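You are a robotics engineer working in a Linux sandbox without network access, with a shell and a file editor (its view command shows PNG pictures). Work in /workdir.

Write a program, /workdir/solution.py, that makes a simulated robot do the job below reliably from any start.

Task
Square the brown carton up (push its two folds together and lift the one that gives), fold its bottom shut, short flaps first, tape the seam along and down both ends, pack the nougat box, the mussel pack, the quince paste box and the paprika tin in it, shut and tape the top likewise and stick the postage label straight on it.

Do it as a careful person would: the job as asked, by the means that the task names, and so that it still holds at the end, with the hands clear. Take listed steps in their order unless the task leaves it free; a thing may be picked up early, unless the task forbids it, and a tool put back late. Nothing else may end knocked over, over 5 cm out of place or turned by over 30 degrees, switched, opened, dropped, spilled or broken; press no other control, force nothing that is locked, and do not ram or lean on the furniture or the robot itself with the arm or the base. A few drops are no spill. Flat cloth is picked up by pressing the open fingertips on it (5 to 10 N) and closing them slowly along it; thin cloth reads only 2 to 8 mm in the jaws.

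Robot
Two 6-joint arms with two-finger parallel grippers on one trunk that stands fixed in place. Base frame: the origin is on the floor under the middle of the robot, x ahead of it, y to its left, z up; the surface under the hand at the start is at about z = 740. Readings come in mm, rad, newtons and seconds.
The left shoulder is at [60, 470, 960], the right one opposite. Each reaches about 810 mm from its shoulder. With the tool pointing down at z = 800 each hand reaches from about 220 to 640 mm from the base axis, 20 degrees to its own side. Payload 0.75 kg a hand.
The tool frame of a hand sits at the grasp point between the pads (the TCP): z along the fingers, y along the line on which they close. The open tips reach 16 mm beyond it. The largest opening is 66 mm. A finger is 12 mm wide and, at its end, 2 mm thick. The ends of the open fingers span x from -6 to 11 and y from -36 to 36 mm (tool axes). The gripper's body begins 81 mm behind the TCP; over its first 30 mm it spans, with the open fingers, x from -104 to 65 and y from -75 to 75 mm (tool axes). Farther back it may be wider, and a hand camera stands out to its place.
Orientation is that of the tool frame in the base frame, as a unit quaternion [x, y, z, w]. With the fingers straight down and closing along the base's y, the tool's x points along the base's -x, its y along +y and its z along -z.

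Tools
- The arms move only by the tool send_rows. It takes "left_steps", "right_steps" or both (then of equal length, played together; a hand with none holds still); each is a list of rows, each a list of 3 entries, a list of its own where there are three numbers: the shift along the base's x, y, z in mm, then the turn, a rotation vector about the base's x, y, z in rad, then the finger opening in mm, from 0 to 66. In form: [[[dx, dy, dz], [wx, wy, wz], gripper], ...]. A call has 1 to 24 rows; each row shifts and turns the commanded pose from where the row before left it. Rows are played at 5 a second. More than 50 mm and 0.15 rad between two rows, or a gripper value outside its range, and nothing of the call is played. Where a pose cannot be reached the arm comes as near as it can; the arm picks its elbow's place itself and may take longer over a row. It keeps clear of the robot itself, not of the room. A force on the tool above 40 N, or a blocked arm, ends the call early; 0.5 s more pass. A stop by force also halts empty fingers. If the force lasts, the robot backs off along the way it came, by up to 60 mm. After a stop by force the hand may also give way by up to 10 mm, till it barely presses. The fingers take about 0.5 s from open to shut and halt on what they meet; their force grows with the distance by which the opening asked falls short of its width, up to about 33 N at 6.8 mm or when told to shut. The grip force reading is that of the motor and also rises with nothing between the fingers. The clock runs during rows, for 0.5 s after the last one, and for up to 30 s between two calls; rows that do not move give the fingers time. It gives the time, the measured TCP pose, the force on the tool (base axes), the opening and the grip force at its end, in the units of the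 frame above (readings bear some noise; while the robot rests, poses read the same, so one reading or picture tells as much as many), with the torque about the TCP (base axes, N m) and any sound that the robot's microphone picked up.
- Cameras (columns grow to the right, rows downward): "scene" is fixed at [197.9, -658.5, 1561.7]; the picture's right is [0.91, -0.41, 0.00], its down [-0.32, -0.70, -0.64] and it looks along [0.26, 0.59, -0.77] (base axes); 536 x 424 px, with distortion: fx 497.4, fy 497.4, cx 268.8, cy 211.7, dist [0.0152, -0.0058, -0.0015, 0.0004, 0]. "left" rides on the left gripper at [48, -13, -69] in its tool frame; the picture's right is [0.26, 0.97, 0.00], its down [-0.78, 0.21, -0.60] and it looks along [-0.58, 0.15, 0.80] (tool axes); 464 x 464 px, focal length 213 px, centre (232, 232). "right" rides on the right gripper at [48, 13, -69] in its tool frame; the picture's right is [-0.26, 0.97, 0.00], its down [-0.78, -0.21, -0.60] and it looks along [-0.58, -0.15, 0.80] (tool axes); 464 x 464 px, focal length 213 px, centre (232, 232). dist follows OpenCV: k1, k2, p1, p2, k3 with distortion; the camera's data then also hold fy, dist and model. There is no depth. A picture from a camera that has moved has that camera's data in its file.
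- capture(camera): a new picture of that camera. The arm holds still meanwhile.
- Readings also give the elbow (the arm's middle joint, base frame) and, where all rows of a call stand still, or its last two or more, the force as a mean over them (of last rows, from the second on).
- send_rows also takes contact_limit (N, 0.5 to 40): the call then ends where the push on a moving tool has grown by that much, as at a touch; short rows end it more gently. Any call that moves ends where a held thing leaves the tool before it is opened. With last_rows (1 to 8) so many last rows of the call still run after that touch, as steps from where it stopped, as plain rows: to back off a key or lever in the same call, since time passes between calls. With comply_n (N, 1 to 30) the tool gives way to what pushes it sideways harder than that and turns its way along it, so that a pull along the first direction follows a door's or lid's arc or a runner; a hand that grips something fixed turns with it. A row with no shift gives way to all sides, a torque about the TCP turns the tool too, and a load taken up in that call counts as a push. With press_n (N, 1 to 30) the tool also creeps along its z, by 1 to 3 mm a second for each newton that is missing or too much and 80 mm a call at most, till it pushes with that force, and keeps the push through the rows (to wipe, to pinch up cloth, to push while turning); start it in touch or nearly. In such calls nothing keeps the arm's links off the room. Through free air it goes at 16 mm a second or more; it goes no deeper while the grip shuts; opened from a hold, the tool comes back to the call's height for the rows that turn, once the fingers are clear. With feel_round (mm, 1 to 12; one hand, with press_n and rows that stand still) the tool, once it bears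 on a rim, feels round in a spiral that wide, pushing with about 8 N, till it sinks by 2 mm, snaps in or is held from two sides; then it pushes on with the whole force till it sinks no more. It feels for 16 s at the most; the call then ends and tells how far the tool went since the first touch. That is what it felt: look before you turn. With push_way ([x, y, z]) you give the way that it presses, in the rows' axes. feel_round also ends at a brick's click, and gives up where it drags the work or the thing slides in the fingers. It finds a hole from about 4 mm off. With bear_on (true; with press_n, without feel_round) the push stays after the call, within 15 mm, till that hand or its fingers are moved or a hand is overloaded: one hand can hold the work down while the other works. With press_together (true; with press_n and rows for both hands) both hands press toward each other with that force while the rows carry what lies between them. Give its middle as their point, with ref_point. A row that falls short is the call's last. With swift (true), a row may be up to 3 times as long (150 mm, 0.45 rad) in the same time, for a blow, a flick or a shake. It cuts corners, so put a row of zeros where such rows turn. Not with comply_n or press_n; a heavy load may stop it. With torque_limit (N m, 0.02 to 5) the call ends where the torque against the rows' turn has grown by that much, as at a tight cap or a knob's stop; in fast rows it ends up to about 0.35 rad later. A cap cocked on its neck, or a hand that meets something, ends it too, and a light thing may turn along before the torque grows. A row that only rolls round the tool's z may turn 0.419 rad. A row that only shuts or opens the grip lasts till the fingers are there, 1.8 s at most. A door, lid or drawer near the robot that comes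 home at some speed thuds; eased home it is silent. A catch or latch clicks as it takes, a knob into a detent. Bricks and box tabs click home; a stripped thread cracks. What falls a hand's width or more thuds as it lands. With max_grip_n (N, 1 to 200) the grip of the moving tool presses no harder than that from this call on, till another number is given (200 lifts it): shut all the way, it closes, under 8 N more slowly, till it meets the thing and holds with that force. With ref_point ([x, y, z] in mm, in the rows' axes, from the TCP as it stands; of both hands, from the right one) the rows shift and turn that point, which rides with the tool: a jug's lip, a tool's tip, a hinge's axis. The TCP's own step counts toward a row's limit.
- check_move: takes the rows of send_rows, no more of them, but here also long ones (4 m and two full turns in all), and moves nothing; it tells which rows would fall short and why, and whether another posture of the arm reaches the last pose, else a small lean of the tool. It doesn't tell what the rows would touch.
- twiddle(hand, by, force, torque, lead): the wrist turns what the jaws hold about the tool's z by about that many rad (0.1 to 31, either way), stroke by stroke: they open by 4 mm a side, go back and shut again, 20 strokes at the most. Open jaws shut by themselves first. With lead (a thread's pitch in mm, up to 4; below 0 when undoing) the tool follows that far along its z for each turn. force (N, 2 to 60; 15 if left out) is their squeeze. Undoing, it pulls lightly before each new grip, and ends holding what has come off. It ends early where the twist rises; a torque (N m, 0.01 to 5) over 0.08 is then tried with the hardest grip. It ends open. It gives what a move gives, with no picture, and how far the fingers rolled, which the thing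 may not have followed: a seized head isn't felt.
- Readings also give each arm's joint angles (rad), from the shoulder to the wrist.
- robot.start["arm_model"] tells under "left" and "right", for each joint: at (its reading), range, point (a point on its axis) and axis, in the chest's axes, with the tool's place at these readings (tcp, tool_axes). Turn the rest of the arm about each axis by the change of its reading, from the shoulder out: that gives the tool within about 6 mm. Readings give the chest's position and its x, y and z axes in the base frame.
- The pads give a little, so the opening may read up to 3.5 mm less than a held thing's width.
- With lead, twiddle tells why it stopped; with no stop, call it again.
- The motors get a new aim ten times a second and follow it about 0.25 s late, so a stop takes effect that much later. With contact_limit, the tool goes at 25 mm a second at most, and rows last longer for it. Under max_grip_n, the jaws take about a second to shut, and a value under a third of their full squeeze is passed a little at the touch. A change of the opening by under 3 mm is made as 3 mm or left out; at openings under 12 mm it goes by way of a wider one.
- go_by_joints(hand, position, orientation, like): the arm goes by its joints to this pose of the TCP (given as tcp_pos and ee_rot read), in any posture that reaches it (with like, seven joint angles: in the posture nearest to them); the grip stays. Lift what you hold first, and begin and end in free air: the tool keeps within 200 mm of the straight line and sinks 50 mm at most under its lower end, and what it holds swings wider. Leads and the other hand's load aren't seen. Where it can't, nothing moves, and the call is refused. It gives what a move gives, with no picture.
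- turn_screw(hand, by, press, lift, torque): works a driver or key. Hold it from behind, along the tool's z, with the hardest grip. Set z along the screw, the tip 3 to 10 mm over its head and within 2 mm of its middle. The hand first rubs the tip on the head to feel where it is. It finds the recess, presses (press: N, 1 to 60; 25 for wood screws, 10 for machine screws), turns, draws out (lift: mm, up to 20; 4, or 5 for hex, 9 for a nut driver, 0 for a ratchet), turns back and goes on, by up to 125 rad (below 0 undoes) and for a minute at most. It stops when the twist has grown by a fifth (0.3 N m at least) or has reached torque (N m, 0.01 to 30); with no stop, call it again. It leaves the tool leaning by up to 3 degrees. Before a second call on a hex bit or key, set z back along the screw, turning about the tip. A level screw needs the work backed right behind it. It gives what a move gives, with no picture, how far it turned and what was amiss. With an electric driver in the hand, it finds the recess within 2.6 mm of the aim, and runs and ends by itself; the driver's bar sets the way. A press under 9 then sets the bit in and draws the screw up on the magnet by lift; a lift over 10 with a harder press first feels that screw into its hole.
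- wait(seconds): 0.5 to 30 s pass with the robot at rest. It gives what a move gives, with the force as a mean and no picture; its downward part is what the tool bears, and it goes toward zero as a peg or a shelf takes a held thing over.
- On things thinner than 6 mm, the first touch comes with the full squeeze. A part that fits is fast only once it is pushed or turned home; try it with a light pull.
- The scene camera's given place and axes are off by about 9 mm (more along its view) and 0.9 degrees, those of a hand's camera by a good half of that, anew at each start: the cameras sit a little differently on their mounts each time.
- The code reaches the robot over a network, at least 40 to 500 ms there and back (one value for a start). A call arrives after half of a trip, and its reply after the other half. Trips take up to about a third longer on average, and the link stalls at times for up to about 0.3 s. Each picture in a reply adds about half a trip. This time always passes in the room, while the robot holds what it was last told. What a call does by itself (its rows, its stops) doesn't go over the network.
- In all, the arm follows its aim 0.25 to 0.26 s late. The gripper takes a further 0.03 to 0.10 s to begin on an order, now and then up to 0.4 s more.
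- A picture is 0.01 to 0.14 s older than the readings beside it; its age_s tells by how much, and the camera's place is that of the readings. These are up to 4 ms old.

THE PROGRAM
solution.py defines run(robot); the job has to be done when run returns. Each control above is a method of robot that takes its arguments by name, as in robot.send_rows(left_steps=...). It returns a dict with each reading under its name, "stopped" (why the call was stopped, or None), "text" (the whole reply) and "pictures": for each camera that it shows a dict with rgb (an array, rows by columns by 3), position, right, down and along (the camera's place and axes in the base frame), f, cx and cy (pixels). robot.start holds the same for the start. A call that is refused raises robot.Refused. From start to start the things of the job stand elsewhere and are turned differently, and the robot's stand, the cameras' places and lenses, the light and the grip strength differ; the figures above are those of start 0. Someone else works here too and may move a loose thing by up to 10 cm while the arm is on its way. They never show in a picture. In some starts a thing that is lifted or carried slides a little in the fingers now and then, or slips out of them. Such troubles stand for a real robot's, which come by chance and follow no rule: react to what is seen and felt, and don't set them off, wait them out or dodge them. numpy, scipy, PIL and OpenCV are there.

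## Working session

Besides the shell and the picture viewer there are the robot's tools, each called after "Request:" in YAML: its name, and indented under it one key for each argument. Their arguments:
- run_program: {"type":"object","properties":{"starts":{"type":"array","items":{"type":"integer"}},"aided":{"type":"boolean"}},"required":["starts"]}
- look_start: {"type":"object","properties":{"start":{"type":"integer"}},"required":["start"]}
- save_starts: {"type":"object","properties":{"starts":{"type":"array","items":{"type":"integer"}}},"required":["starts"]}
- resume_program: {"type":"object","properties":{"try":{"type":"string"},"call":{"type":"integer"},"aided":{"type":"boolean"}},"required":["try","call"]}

Start 0 reads:
t: 0.0
left_tcp_pos: [394.2, 138.9, 962.3]
left_ee_rot: [0.0, 1.0, 0.005, -0.005]
left_force: [-0.3, 0.3, 0.3]
left_moment: [-0.03, -0.03, -0.01]
left_finger_gap: 66.0
left_grasp_force: 0.1
left_joint angles: [0.78, 0.422, 0.0, 1.307, 0.002, 1.428, 0.778]
left_elbow: [186.0, 344.9, 1208.9]
right_tcp_pos: [350.5, -228.6, 1077.4]
right_ee_rot: [-0.001, 1.0, -0.004, -0.004]
right_force: [0.3, 0.6, 0.6]
right_moment: [-0.01, 0.05, -0.01]
right_finger_gap: 66.0
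right_grasp_force: 0.1
right_joint angles: [0.693, 0.07, 0.0, 1.426, 0.0, 1.655, 0.691]
right_elbow: [122.0, -417.9, 1255.0]
chest position: [-0.0, -0.1, 959.9]
chest axes: [[1.0, 0.0004, 0.0], [-0.0004, 1.0, 0.0], [0.0, 0.0, 1.0]]
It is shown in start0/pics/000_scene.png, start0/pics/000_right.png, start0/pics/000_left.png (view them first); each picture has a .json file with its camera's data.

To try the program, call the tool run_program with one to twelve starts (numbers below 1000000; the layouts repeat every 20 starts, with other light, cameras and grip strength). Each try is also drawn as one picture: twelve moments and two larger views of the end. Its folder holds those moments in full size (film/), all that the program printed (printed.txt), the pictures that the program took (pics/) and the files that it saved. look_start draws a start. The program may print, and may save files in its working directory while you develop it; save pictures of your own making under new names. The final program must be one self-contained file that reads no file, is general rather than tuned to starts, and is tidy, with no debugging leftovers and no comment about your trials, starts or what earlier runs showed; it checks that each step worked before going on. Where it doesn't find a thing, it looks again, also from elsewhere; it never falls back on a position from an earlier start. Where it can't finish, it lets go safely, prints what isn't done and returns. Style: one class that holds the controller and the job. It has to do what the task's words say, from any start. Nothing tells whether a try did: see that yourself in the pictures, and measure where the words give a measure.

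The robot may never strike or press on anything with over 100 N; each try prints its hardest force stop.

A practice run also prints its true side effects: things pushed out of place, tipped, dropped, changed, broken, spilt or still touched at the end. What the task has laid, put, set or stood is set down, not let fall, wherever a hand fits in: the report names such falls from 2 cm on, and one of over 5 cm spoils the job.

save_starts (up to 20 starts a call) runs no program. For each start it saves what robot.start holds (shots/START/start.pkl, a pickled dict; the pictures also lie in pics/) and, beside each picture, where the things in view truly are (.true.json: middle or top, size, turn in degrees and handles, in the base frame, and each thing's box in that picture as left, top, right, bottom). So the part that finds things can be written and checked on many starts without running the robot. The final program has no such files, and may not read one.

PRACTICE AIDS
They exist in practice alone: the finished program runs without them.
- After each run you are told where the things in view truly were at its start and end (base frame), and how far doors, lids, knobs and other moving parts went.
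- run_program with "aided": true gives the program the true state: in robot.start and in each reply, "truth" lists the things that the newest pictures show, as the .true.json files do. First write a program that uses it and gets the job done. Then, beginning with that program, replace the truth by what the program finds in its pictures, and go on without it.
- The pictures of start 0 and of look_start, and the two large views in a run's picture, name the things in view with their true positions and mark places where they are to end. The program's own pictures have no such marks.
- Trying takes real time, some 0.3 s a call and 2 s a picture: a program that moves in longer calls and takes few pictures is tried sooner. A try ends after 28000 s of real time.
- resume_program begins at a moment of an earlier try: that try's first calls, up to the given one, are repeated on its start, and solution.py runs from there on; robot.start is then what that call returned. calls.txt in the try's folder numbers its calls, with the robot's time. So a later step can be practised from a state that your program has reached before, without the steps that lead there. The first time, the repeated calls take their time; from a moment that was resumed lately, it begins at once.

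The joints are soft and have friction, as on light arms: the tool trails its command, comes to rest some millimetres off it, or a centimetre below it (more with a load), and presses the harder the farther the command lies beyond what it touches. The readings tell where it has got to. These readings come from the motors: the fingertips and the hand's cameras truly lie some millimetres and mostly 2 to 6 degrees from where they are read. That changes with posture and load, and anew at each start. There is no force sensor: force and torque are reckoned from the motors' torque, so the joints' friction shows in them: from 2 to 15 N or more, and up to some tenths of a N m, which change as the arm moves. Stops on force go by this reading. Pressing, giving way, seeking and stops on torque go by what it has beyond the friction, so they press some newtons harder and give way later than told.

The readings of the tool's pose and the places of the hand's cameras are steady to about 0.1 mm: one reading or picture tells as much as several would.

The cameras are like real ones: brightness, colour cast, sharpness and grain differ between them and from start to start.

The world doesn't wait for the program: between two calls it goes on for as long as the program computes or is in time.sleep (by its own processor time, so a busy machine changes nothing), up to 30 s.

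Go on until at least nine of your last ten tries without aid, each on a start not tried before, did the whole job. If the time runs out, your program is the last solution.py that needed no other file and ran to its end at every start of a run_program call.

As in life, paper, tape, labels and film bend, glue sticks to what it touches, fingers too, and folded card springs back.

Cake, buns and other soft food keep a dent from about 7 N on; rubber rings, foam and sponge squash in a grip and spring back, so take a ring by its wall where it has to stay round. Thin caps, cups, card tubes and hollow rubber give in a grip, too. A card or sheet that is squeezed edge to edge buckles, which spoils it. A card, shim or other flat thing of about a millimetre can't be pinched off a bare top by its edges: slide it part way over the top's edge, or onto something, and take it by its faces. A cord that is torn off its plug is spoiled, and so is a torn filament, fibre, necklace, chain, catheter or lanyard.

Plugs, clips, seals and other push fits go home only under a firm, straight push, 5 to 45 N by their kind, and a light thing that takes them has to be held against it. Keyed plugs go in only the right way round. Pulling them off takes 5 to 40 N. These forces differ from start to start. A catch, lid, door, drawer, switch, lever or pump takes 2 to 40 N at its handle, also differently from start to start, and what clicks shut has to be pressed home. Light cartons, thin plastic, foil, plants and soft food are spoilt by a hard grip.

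```bash
cd /workdir; ls -laR . | head -100; nproc; free -g; python3 -V
```

```text
.:
total 16
drwxr-xr-x  4 agent agent 4096 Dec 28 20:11 .
drwxr-xr-x 22 root  root  4096 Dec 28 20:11 ..
drwxr-xr-x  2 agent agent 4096 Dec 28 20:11 pics
drwxr-xr-x  3 agent agent 4096 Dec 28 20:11 start0

./pics:
total 8
drwxr-xr-x 2 agent agent 4096 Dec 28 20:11 .
drwxr-xr-x 4 agent agent 4096 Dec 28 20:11 ..

./start0:
total 12
drwxr-xr-x 3 agent agent 4096 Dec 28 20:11 .
drwxr-xr-x 4 agent agent 4096 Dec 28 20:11 ..
drwxr-xr-x 2 agent agent 4096 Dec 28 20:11 pics

./start0/pics:
total 1016
drwxr-xr-x 2 agent agent   4096 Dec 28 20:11 .
drwxr-xr-x 3 agent agent   4096 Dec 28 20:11 ..
-rw-r--r-- 1 agent agent    196 Jan  1  1970 000_left.json
-rw-r--r-- 1 agent agent 348646 Jan  1  1970 000_left.png
-rw-r--r-- 1 agent agent    199 Jan  1  1970 000_right.json
-rw-r--r-- 1 agent agent 297152 Jan  1  1970 000_right.png
-rw-r--r-- 1 agent agent    276 Jan  1  1970 000_scene.json
-rw-r--r-- 1 agent agent 365427 Jan  1  1970 000_scene.png
2
               total        used        free      shared  buff/cache   available
Mem:               3           0           3           0           0           3
Swap:              0           0           0
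Python 3.13.15
```

View /workdir/start0/pics/000_scene.png

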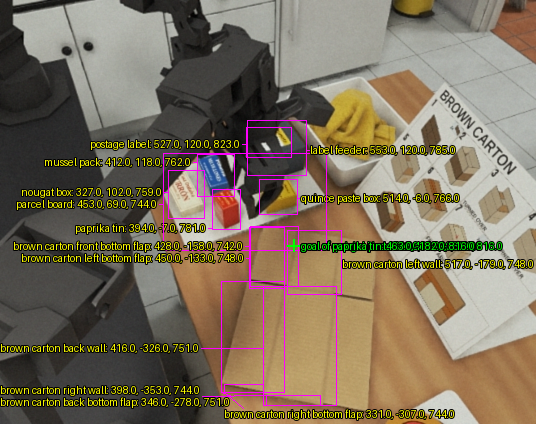

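View /workdir/start0/pics/000_right.png

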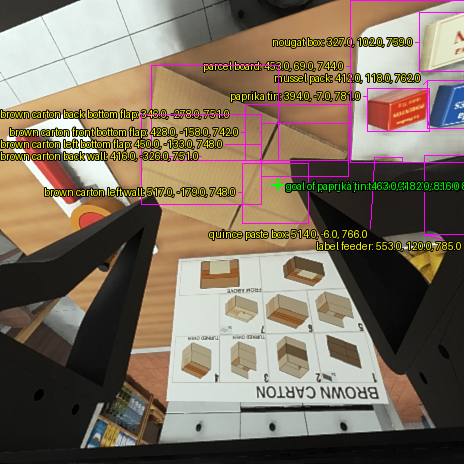

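View /workdir/start0/pics/000_left.png

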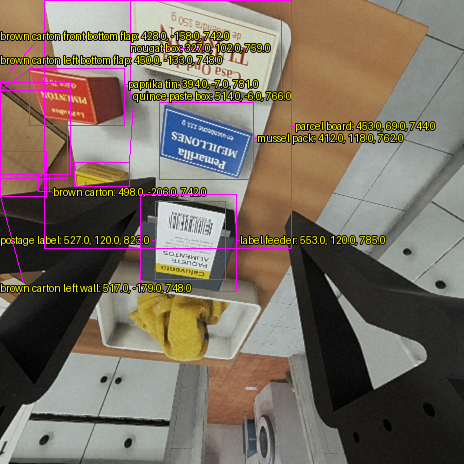

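Request:
save_starts:
  starts: [0,1,2,3,4,5,6,7,8,9,10,11,12,13,14,15,16,17,18,19]

```text
shots/0: start.pkl, pics/000_scene.true.json, pics/000_right.true.json, pics/000_left.true.json
shots/1: start.pkl, pics/000_scene.true.json, pics/000_right.true.json, pics/000_left.true.json
shots/2: start.pkl, pics/000_scene.true.json, pics/000_right.true.json, pics/000_left.true.json
shots/3: start.pkl, pics/000_scene.true.json, pics/000_right.true.json, pics/000_left.true.json
shots/4: start.pkl, pics/000_scene.true.json, pics/000_right.true.json, pics/000_left.true.json
shots/5: start.pkl, pics/000_scene.true.json, pics/000_right.true.json, pics/000_left.true.json
shots/6: start.pkl, pics/000_scene.true.json, pics/000_right.true.json, pics/000_left.true.json
shots/7: start.pkl, pics/000_scene.true.json, pics/000_right.true.json, pics/000_left.true.json
shots/8: start.pkl, pics/000_scene.true.json, pics/000_right.true.json, pics/000_left.true.json
shots/9: start.pkl, pics/000_scene.true.json, pics/000_right.true.json, pics/000_left.true.json
shots/10: start.pkl, pics/000_scene.true.json, pics/000_right.true.json, pics/000_left.true.json
shots/11: start.pkl, pics/000_scene.true.json, pics/000_right.true.json, pics/000_left.true.json
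shots/12: start.pkl, pics/000_scene.true.json, pics/000_right.true.json, pics/000_left.true.json
shots/13: start.pkl, pics/000_scene.true.json, pics/000_right.true.json, pics/000_left.true.json
shots/14: start.pkl, pics/000_scene.true.json, pics/000_right.true.json, pics/000_left.true.json
shots/15: start.pkl, pics/000_scene.true.json, pics/000_right.true.json, pics/000_left.true.json
shots/16: start.pkl, pics/000_scene.true.json, pics/000_right.true.json, pics/000_left.true.json
shots/17: start.pkl, pics/000_scene.true.json, pics/000_right.true.json, pics/000_left.true.json
shots/18: start.pkl, pics/000_scene.true.json, pics/000_right.true.json, pics/000_left.true.json
shots/19: start.pkl, pics/000_scene.true.json, pics/000_right.true.json, pics/000_left.true.json
```

```bash
cd /workdir; cat start0/pics/*.json; ls -R shots | head -40; pip list 2>/dev/null
```

```text
{"position": [348.0, 124.7, 1031.1], "right": [-0.2552, 0.9668, 0.0127], "down": [0.7823, 0.1987, 0.5904], "along": [0.5684, 0.1605, -0.8069], "f": 213.1, "cx": 232.0, "cy": 232.0, "age_s": 0.124}{"position": [303.3, -215.0, 1147.8], "right": [0.2543, 0.9671, -0.0082], "down": [0.7801, -0.2002, 0.5927], "along": [0.5716, -0.1571, -0.8054], "f": 213.1, "cx": 232.0, "cy": 232.0, "age_s": 0.117}{"position": [197.9, -658.5, 1561.7], "right": [0.9115, -0.4112, 0.0], "down": [-0.3151, -0.6985, -0.6425], "along": [0.2642, 0.5857, -0.7663], "f": 497.4, "cx": 268.8, "cy": 211.7, "fy": 497.4, "dist": [0.0152, -0.0058, -0.0015, 0.0004, 0], "model": "radial", "age_s": 0.114}shots:
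0
1
10
11
12
13
14
15
16
17
18
19
2
3
4
5
6
7
8
9

shots/0:
pics
start.pkl

shots/0/pics:
000_left.json
000_left.png
000_left.true.json
000_right.json
000_right.png
000_right.true.json
000_scene.json
000_scene.png
000_scene.true.json

shots/1:
pics
start.pkl
```

```bash
cd /workdir; for f in shots/0/pics/*.true.json; do echo $f; python3 -c "
import json,sys
d=json.load(open('$f'))
print(type(d))
for t in (d if isinstance(d,list) else d.items()): print(t)
"; done; python3 -c "
import pickle
s=pickle.load(open('shots/0/start.pkl','rb'))
for k,v in s.items():
    if k=='pictures':
        for c,p in v.items(): print(c,{a:(b if a!='rgb' else b.shape) for a,b in p.items()})
    else: print(k,':',v)
"; python3 -c "
import numpy, scipy, cv2, PIL; print(numpy.__version__, scipy.__version__, cv2.__version__, PIL.__version__)"; python3 -c "import matplotlib"; which gcc g++ cc; python3 -c "help('modules')" 2>/dev/null | tail -80
```

```text
shots/0/pics/000_left.true.json
<class 'dict'>
('time_s', 0.0)
('things', [{'name': 'brown carton', 'centre': [498.0, -206.0, 742.0], 'size': [210.0, 96.0, 4.0], 'yaw': -124.0, 'tilt': 0, 'foot_top_z': [740.0, 743.0], 'box': [38, 174, 49, 191]}, {'name': 'nougat box', 'centre': [327.0, 102.0, 759.0], 'size': [135.0, 52.0, 22.0], 'yaw': -87.0, 'tilt': 0, 'foot_top_z': [748.0, 770.0], 'box': [130, 0, 281, 97]}, {'name': 'brown carton inside', 'top': [463.0, -182.0, 816.0], 'size': [198.0, 133.0], 'yaw': -124.0}, {'name': 'mussel pack', 'centre': [412.0, 118.0, 762.0], 'size': [100.0, 56.0, 28.0], 'yaw': -92.0, 'tilt': 0, 'foot_top_z': [748.0, 776.0], 'box': [159, 102, 253, 179]}, {'name': 'quince paste box', 'centre': [514.0, -6.0, 766.0], 'size': [50.0, 70.0, 36.0], 'yaw': -93.0, 'tilt': 0, 'foot_top_z': [748.0, 784.0], 'box': [74, 162, 129, 186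]}, {'name': 'paprika tin', 'centre': [394.0, -7.0, 781.0], 'size': [48.0, 38.0, 66.0], 'yaw': -83.0, 'tilt': 0, 'foot_top_z': [748.0, 814.0], 'box': [29, 68, 124, 125]}, {'name': 'postage label', 'centre': [527.0, 120.0, 823.0], 'size': [76.0, 114.0, 0.0], 'yaw': -89.0, 'tilt': 0, 'foot_top_z': [822.0, 824.0], 'box': [155, 201, 225, 279]}, {'name': 'parcel board', 'centre': [453.0, 69.0, 744.0], 'size': [235.0, 330.0, 8.0], 'yaw': -89.0, 'tilt': 0, 'foot_top_z': [740.0, 748.0], 'box': [44, 0, 291, 248]}, {'name': 'label feeder', 'centre': [553.0, 120.0, 785.0], 'size': [120.0, 118.0, 75.0], 'yaw': -89.0, 'tilt': 0, 'foot_top_z': [748.0, 823.0], 'box': [140, 194, 236, 291]}, {'name': 'brown carton back bottom flap', 'centre': [346.0, -278.0, 751.0], 'handles': [[303.0, -290.0, 751.0]], 'moves': 'turns', 'axis': [-0.56, -0.83, 0.0], 'pivot': [377.0, -299.0, 751.0], 'now': 0.0, 'shut_open': [90.0, 0.0]}, {'name': 'brown carton right bottom flap', 'centre': [331.0, -307.0, 744.0], 'handles': [[320.0, -272.0, 743.0]], 'moves': 'turns', 'axis': [0.56, 0.82, -0.03], 'pivot': [361.0, -328.0, 744.0], 'now': -0.0, 'shut_open': [90.0, 0.0]}, {'name': 'brown carton back wall', 'centre': [416.0, -326.0, 751.0], 'moves': 'turns', 'axis': [-0.83, 0.56, 0.0], 'pivot': [357.0, -412.0, 749.0], 'now': 178.0, 'shut_open': [90.0, 0.0]}, {'name': 'brown carton left bottom flap', 'centre': [450.0, -133.0, 748.0], 'handles': [[413.0, -136.0, 749.0]], 'moves': 'turns', 'axis': [-0.56, -0.82, 0.03], 'pivot': [480.0, -154.0, 748.0], 'now': 0.0, 'shut_open': [90.0, 0.0], 'box': [0, 90, 67, 178]}, {'name': 'brown carton front bottom flap', 'centre': [428.0, -158.0, 742.0], 'handles': [[424.0, -114.0, 742.0]], 'moves': 'turns', 'axis': [0.56, 0.83, 0.0], 'pivot': [458.0, -179.0, 742.0], 'now': 0.0,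 'shut_open': [90.0, 0.0], 'box': [0, 82, 70, 174]}, {'name': 'brown carton right wall', 'centre': [398.0, -353.0, 744.0], 'moves': 'turns', 'axis': [-0.83, 0.56, 0.0], 'pivot': [439.0, -293.0, 743.0], 'now': 2.0, 'shut_open': [90.0, 0.0]}, {'name': 'brown carton left wall', 'centre': [517.0, -179.0, 748.0], 'moves': 'turns', 'axis': [-0.83, 0.56, 0.0], 'pivot': [476.0, -239.0, 749.0], 'now': 2.0, 'shut_open': [90.0, 0.0], 'box': [0, 151, 46, 196]}])
shots/0/pics/000_right.true.json
<class 'dict'>
('time_s', 0.0)
('things', [{'name': 'brown carton', 'centre': [498.0, -206.0, 742.0], 'size': [210.0, 96.0, 4.0], 'yaw': -124.0, 'tilt': 0, 'foot_top_z': [740.0, 743.0]}, {'name': 'nougat box', 'centre': [327.0, 102.0, 759.0], 'size': [135.0, 52.0, 22.0], 'yaw': -87.0, 'tilt': 0, 'foot_top_z': [748.0, 770.0], 'box': [419, 12, 464, 71]}, {'name': 'brown carton inside', 'top': [463.0, -182.0, 816.0], 'size': [198.0, 133.0], 'yaw': -124.0}, {'name': 'mussel pack', 'centre': [412.0, 118.0, 762.0], 'size': [100.0, 56.0, 28.0], 'yaw': -92.0, 'tilt': 0, 'foot_top_z': [748.0, 776.0], 'box': [427, 80, 464, 128]}, {'name': 'quince paste box', 'centre': [514.0, -6.0, 766.0], 'size': [50.0, 70.0, 36.0], 'yaw': -93.0, 'tilt': 0, 'foot_top_z': [748.0, 784.0], 'box': [374, 157, 402, 162]}, {'name': 'paprika tin', 'centre': [394.0, -7.0, 781.0], 'size': [48.0, 38.0, 66.0], 'yaw': -83.0, 'tilt': 0, 'foot_top_z': [748.0, 814.0], 'box': [367, 88, 429, 131]}, {'name': 'postage label', 'centre': [527.0, 120.0, 823.0], 'size': [76.0, 114.0, 0.0], 'yaw': -89.0, 'tilt': 0, 'foot_top_z': [822.0, 824.0]}, {'name': 'parcel board', 'centre': [453.0, 69.0, 744.0], 'size': [235.0, 330.0, 8.0], 'yaw': -89.0, 'tilt': 0, 'foot_top_z': [740.0, 748.0], 'box': [350, 0, 464, 162]}, {'name': 'label feeder', 'centre':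 [553.0, 120.0, 785.0], 'size': [120.0, 118.0, 75.0], 'yaw': -89.0, 'tilt': 0, 'foot_top_z': [748.0, 823.0], 'box': [424, 155, 464, 234]}, {'name': 'brown carton back bottom flap', 'centre': [346.0, -278.0, 751.0], 'handles': [[303.0, -290.0, 751.0]], 'moves': 'turns', 'axis': [-0.56, -0.83, 0.0], 'pivot': [377.0, -299.0, 751.0], 'now': 0.0, 'shut_open': [90.0, 0.0], 'box': [151, 65, 278, 160]}, {'name': 'brown carton right bottom flap', 'centre': [331.0, -307.0, 744.0], 'handles': [[320.0, -272.0, 743.0]], 'moves': 'turns', 'axis': [0.56, 0.82, -0.03], 'pivot': [361.0, -328.0, 744.0], 'now': -0.0, 'shut_open': [90.0, 0.0]}, {'name': 'brown carton back wall', 'centre': [416.0, -326.0, 751.0], 'moves': 'turns', 'axis': [-0.83, 0.56, 0.0], 'pivot': [357.0, -412.0, 749.0], 'now': 178.0, 'shut_open': [90.0, 0.0], 'box': [141, 114, 261, 204]}, {'name': 'brown carton left bottom flap', 'centre': [450.0, -133.0, 748.0], 'handles': [[413.0, -136.0, 749.0]], 'moves': 'turns', 'axis': [-0.56, -0.82, 0.03], 'pivot': [480.0, -154.0, 748.0], 'now': 0.0, 'shut_open': [90.0, 0.0], 'box': [261, 123, 348, 176]}, {'name': 'brown carton front bottom flap', 'centre': [428.0, -158.0, 742.0], 'handles': [[424.0, -114.0, 742.0]], 'moves': 'turns', 'axis': [0.56, 0.83, 0.0], 'pivot': [458.0, -179.0, 742.0], 'now': 0.0, 'shut_open': [90.0, 0.0], 'box': [245, 104, 348, 160]}, {'name': 'brown carton right wall', 'centre': [398.0, -353.0, 744.0], 'moves': 'turns', 'axis': [-0.83, 0.56, 0.0], 'pivot': [439.0, -293.0, 743.0], 'now': 2.0, 'shut_open': [90.0, 0.0]}, {'name': 'brown carton left wall', 'centre': [517.0, -179.0, 748.0], 'moves': 'turns', 'axis': [-0.83, 0.56, 0.0], 'pivot': [476.0, -239.0, 749.0], 'now': 2.0, 'shut_open': [90.0, 0.0], 'box': [242, 163, 308, 223]}])
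shots/0/pics/000_scene.true.json
<class 'dict'>
('time_s', 0.0)
('things', [{'name': 'brown carton', 'centre': [498.0, -206.0, 742.0], 'size': [210.0, 96.0, 4.0], 'yaw': -124.0, 'tilt': 0, 'foot_top_z': [740.0, 743.0]}, {'name': 'nougat box', 'centre': [327.0, 102.0, 759.0], 'size': [135.0, 52.0, 22.0], 'yaw': -87.0, 'tilt': 0, 'foot_top_z': [748.0, 770.0], 'box': [168, 170, 204, 218]}, {'name': 'brown carton inside', 'top': [463.0, -182.0, 816.0], 'size': [198.0, 133.0], 'yaw': -124.0}, {'name': 'mussel pack', 'centre': [412.0, 118.0, 762.0], 'size': [100.0, 56.0, 28.0], 'yaw': -92.0, 'tilt': 0, 'foot_top_z': [748.0, 776.0], 'box': [197, 154, 234, 196]}, {'name': 'quince paste box', 'centre': [514.0, -6.0, 766.0], 'size': [50.0, 70.0, 36.0], 'yaw': -93.0, 'tilt': 0, 'foot_top_z': [748.0, 784.0], 'box': [259, 179, 297, 214]}, {'name': 'paprika tin', 'centre': [394.0, -7.0, 781.0], 'size': [48.0, 38.0, 66.0], 'yaw': -83.0, 'tilt': 0, 'foot_top_z': [748.0, 814.0], 'box': [212, 189, 240, 229]}, {'name': 'postage label', 'centre': [527.0, 120.0, 823.0], 'size': [76.0, 114.0, 0.0], 'yaw': -89.0, 'tilt': 0, 'foot_top_z': [822.0, 824.0], 'box': [246, 127, 291, 157]}, {'name': 'parcel board', 'centre': [453.0, 69.0, 744.0], 'size': [235.0, 330.0, 8.0], 'yaw': -89.0, 'tilt': 0, 'foot_top_z': [740.0, 748.0], 'box': [163, 153, 326, 250]}, {'name': 'label feeder', 'centre': [553.0, 120.0, 785.0], 'size': [120.0, 118.0, 75.0], 'yaw': -89.0, 'tilt': 0, 'foot_top_z': [748.0, 823.0], 'box': [247, 120, 306, 175]}, {'name': 'brown carton back bottom flap', 'centre': [346.0, -278.0, 751.0], 'handles': [[303.0, -290.0, 751.0]], 'moves': 'turns', 'axis': [-0.56, -0.83, 0.0], 'pivot': [377.0, -299.0, 751.0], 'now': 0.0, 'shut_open': [90.0, 0.0], 'box': [221, 281, 284, 392]}, {'name': 'brown carton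 right bottom flap', 'centre': [331.0, -307.0, 744.0], 'handles': [[320.0, -272.0, 743.0]], 'moves': 'turns', 'axis': [0.56, 0.82, -0.03], 'pivot': [361.0, -328.0, 744.0], 'now': -0.0, 'shut_open': [90.0, 0.0], 'box': [224, 384, 263, 392]}, {'name': 'brown carton back wall', 'centre': [416.0, -326.0, 751.0], 'moves': 'turns', 'axis': [-0.83, 0.56, 0.0], 'pivot': [357.0, -412.0, 749.0], 'now': 178.0, 'shut_open': [90.0, 0.0], 'box': [263, 286, 336, 405]}, {'name': 'brown carton left bottom flap', 'centre': [450.0, -133.0, 748.0], 'handles': [[413.0, -136.0, 749.0]], 'moves': 'turns', 'axis': [-0.56, -0.82, 0.03], 'pivot': [480.0, -154.0, 748.0], 'now': 0.0, 'shut_open': [90.0, 0.0], 'box': [250, 226, 298, 286]}, {'name': 'brown carton front bottom flap', 'centre': [428.0, -158.0, 742.0], 'handles': [[424.0, -114.0, 742.0]], 'moves': 'turns', 'axis': [0.56, 0.83, 0.0], 'pivot': [458.0, -179.0, 742.0], 'now': 0.0, 'shut_open': [90.0, 0.0], 'box': [249, 227, 284, 288]}, {'name': 'brown carton right wall', 'centre': [398.0, -353.0, 744.0], 'moves': 'turns', 'axis': [-0.83, 0.56, 0.0], 'pivot': [439.0, -293.0, 743.0], 'now': 2.0, 'shut_open': [90.0, 0.0], 'box': [266, 395, 320, 405]}, {'name': 'brown carton left wall', 'centre': [517.0, -179.0, 748.0], 'moves': 'turns', 'axis': [-0.83, 0.56, 0.0], 'pivot': [476.0, -239.0, 749.0], 'now': 2.0, 'shut_open': [90.0, 0.0], 'box': [287, 230, 341, 294]}])
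stopped : None
text : t: 0.0
left_tcp_pos: [394.2, 138.9, 962.3]
left_ee_rot: [0.0, 1.0, 0.005, -0.005]
left_force: [-0.3, 0.3, 0.3]
left_moment: [-0.03, -0.03, -0.01]
left_finger_gap: 66.0
left_grasp_force: 0.1
left_joint angles: [0.78, 0.422, 0.0, 1.307, 0.002, 1.428, 0.778]
left_elbow: [186.0, 344.9, 1208.9]
right_tcp_pos: [350.5, -228.6, 1077.4]
right_ee_rot: [-0.001, 1.0, -0.004, -0.004]
right_force: [0.3, 0.6, 0.6]
right_moment: [-0.01, 0.05, -0.01]
right_finger_gap: 66.0
right_grasp_force: 0.1
right_joint angles: [0.693, 0.07, 0.0, 1.426, 0.0, 1.655, 0.691]
right_elbow: [122.0, -417.9, 1255.0]
chest position: [-0.0, -0.1, 959.9]
chest axes: [[1.0, 0.0004, 0.0], [-0.0004, 1.0, 0.0], [0.0, 0.0, 1.0]]
t : 0.0
left_tcp_pos : [394.2, 138.9, 962.3]
left_ee_rot : [0.0, 1.0, 0.005, -0.005]
left_force : [-0.3, 0.3, 0.3]
left_moment : [-0.03, -0.03, -0.01]
left_finger_gap : 66.0
left_grasp_force : 0.1
left_joint angles : [0.78, 0.422, 0.0, 1.307, 0.002, 1.428, 0.778]
left_elbow : [186.0, 344.9, 1208.9]
right_tcp_pos : [350.5, -228.6, 1077.4]
right_ee_rot : [-0.001, 1.0, -0.004, -0.004]
right_force : [0.3, 0.6, 0.6]
right_moment : [-0.01, 0.05, -0.01]
right_finger_gap : 66.0
right_grasp_force : 0.1
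right_joint angles : [0.693, 0.07, 0.0, 1.426, 0.0, 1.655, 0.691]
right_elbow : [122.0, -417.9, 1255.0]
chest position : [-0.0, -0.1, 959.9]
chest axes : [[1.0, 0.0004, 0.0], [-0.0004, 1.0, 0.0], [0.0, 0.0, 1.0]]
scene {'position': array([ 197.9, -658.5, 1561.7]), 'right': array([ 0.9115, -0.4112,  0.    ]), 'down': array([-0.3151, -0.6985, -0.6425]), 'along': array([ 0.2642,  0.5857, -0.7663]), 'f': 497.4, 'cx': 268.8, 'cy': 211.7, 'fy': 497.4, 'dist': array([ 0.0152, -0.0058, -0.0015,  0.0004,  0.    ]), 'model': 'radial', 'age_s': 0.114, 'rgb': (424, 536, 3)}
right {'position': array([ 303.3, -215. , 1147.8]), 'right': array([ 0.2543,  0.9671, -0.0082]), 'down': array([ 0.7801, -0.2002,  0.5927]), 'along': array([ 0.5716, -0.1571, -0.8054]), 'f': 213.1, 'cx': 232.0, 'cy': 232.0, 'age_s': 0.117, 'rgb': (464, 464, 3)}
left {'position': array([ 348. ,  124.7, 1031.1]), 'right': array([-0.2552,  0.9668,  0.0127]), 'down': array([0.7823, 0.1987, 0.5904]), 'along': array([ 0.5684,  0.1605, -0.8069]), 'f': 213.1, 'cx': 232.0, 'cy': 232.0, 'age_s': 0.124, 'rgb': (464, 464, 3)}
arm_model : {'left': {'at': [0.78069, 0.42254, 0.0, 1.30673, 0.00105, 1.42768, 0.77859], 'range': [[-3.05433, 3.05433], [-1.81514, 1.22173], [0.0, 0.0], [0.03491, 3.10669], [-3.05433, 3.05433], [-1.8326, 2.19911], [-3.05433, 3.05433]], 'point': [[60.0, 470.0, -48.0], [60.0, 470.0, 0.0], [60.0, 470.0, 0.0], [186.0, 345.2, 249.2], [326.3, 206.2, 217.6], [396.5, 136.7, 201.8], [395.2, 137.8, 97.1]], 'axis': [[0.0, 0.0, -1.0], [0.7037, 0.7105, 0.0], [0.0, 0.0, 0.0], [0.7037, 0.7105, 0.0], [-0.7016, 0.6949, 0.158], [0.7036, 0.7106, -0.001], [0.0118, -0.0103, 0.9999]], 'slides': [False, False, False, False, False, False, False], 'tcp': [394.2, 138.8, 2.1], 'tool_axes': [[-0.9999, 0.001, 0.011], [0.0011, 0.9999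, 0.0103], [-0.011, 0.0103, -0.9999]]}, 'right': {'at': [0.69307, 0.07051, 0.0, 1.42628, 0.00017, 1.65475, 0.69098], 'range': [[-3.05433, 3.05433], [-1.81514, 1.22173], [0.0, 0.0], [0.03491, 3.10669], [-3.05433, 3.05433], [-1.8326, 2.19911], [-3.05433, 3.05433]], 'point': [[60.0, -470.0, -48.1], [60.0, -470.0, 0.0], [60.0, -470.0, 0.0], [122.0, -418.5, 295.1], [275.4, -291.1, 309.8], [352.1, -227.4, 317.2], [351.3, -228.1, 212.5]], 'axis': [[0.0, 0.0, 1.0], [-0.6389, 0.7693, 0.0], [0.0, 0.0, 0.0], [-0.6389, 0.7693, 0.0], [0.7672, 0.6371, 0.0738], [-0.6389, 0.7693, 0.0002], [-0.0079, -0.0063, -0.9999]], 'slides': [False, False, False, False, False, False, False], 'tcp': [350.6, -228.7, 117.5], 'tool_axes': [[-1.0, -0.0013, 0.0071], [-0.0013, 1.0, -0.0063], [-0.0071, -0.0063, -1.0]]}}
2.3.5 1.16.1 4.12.0 12.3.0
__future__          _string             fileinput           resource
__hello__           _strptime           fnmatch             rlcompleter
__phello__          _struct             fractions           robot_link
_abc                _suggestions        fsspec              runpy
_aix_support        _symtable           ftplib              sched
_android_support    _sysconfig          functools           scipy
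_apple_support      _sysconfigdata__linux_x86_64-linux-gnu gc                  secrets
_ast                _testbuffer         genericpath         select
_asyncio            _testcapi           getopt              selectors
_bisect             _testclinic         getpass             shelve
_blake2             _testclinic_limited gettext             shlex
_bz2                _testexternalinspection glfw                shutil
_codecs             _testimportmultiple glob                signal
_codecs_cn          _testinternalcapi   graphlib            site
_codecs_hk          _testlimitedcapi    grp                 smtplib
_codecs_iso2022     _testmultiphase     gzip                socket
_codecs_jp          _testsinglephase    hashlib             socketserver
_codecs_kr          _thread             heapq               sqlite3
_codecs_tw          _threading_local    hmac                sre_compile
_collections        _tokenize           html                sre_constants
_collections_abc    _tracemalloc        http                sre_parse
_colorize           _typing             idlelib             ssl
_compat_pickle      _uuid               imaplib             stat
_compression        _warnings           importlib           statistics
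_contextvars        _weakref            importlib_resources string
_csv                _weakrefset         inspect             stringprep
_ctypes             _xxtestfuzz         io                  struct
_ctypes_test        _zoneinfo           ipaddress           subprocess
_curses             abc                 itertools           symtable
_curses_panel       absl                json                sys
_datetime           antigravity         keyword             sysconfig
_dbm                argparse            linecache           syslog
_decimal            array               locale              tabnanny
_elementtree        ast                 logging             tarfile
_functools          asyncio             lzma                tempfile
_gdbm               atexit              mailbox             termios
_hashlib            base64              marshal             test
_heapq              bdb                 math                textwrap
_imp                binascii            mimetypes           this
_interpchannels     bisect              mmap                threading
_interpqueues       builtins            modulefinder        time
_interpreters       bz2                 mujoco              timeit
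_io                 cProfile            multiprocessing     tkinter
_ios_support        calendar            netrc               token
_json               cmath               ntpath              tokenize
_locale             cmd                 nturl2path          tomllib
_lsprof             code                numbers             trace
_lzma               codecs              numpy               traceback
_markupbase         codeop              opcode              tracemalloc
_md5                collections         operator            tty
_multibytecodec     colorsys            optparse            turtle
_multiprocessing    compileall          os                  turtledemo
_opcode             concurrent          pathlib             types
_opcode_metadata    configparser        pdb                 typing
_operator           contextlib          pickle              typing_extensions
_osx_support        contextvars         pickletools         unicodedata
_pickle             copy                pkgutil             unittest
_posixshmem         copyreg             platform            urllib
_posixsubprocess    csv                 plistlib            uuid
_py_abc             ctypes              poplib              venv
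_pydatetime         curses              posix               warnings
_pydecimal          cv2                 posixpath           wave
_pyio               dataclasses         pprint              weakref
_pylong             datetime            profile             webbrowser
_pyrepl             dbm                 pstats              wsgiref
_queue              decimal             pty                 xml
_random             difflib             pwd                 xmlrpc
_sha1               dis                 py_compile          xxlimited
_sha2               doctest             pyclbr              xxlimited_35
_sha3               email               pydoc               xxsubtype
_signal             encodings           pydoc_data          zipapp
_sitebuiltins       ensurepip           pyexpat             zipfile
_socket             enum                queue               zipimport
_sqlite3            errno               quopri              zipp
_sre                etils               random              zlib
_ssl                faulthandler        re                  zoneinfo

Enter any module name to get more help.  Or, type "modules spam" to search
for modules whose name or summary contain the string "spam".
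Traceback (most recent call last):
  File "<string>", line 1, in <module>
    import matplotlib
ModuleNotFoundError: No module named 'matplotlib'
which: no gcc in (/usr/local/sbin:/usr/local/bin:/usr/sbin:/usr/bin:/sbin:/bin)
which: no g++ in (/usr/local/sbin:/usr/local/bin:/usr/sbin:/usr/bin:/sbin:/bin)
which: no cc in (/usr/local/sbin:/usr/local/bin:/usr/sbin:/usr/bin:/sbin:/bin)
```

```bash
cd /workdir; mkdir -p v; cat > mont.py <<'E'
import sys, cv2, numpy as np
def mont(files, out, cols=3, scale=1.0, labels=True):
    ims=[]
    for f in files:
        im=cv2.imread(f) if isinstance(f,str) else f
        im=cv2.resize(im,None,fx=scale,fy=scale,interpolation=cv2.INTER_CUBIC if scale>1 else cv2.INTER_AREA)
        if labels and isinstance(f,str):
            cv2.putText(im,'/'.join(f.split('/')[-3:]).replace('/pics',''),(3,14),0,0.45,(0,255,255),1)
        ims.append(im)
    h=max(i.shape[0] for i in ims); w=max(i.shape[1] for i in ims)
    rows=(len(ims)+cols-1)//cols
    M=np.zeros((rows*h,cols*w,3),np.uint8)
    for k,i in enumerate(ims):
        M[k//cols*h:k//cols*h+i.shape[0],k%cols*w:k%cols*w+i.shape[1]]=i
    cv2.imwrite(out,M)
if __name__=='__main__':
    mont(sys.argv[4:],sys.argv[1],int(sys.argv[2]),float(sys.argv[3]))
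E
python3 mont.py v/a.png 4 0.9 shots/{0,1,2,3,4,5,6,7,8,9,10,11}/pics/000_scene.png; python3 mont.py v/b.png 4 0.9 shots/{12,13,14,15,16,17,18,19}/pics/000_scene.png; python3 mont.py v/c.png 1 3 shots/0/pics/000_right.png
```

```text
(no output)
```

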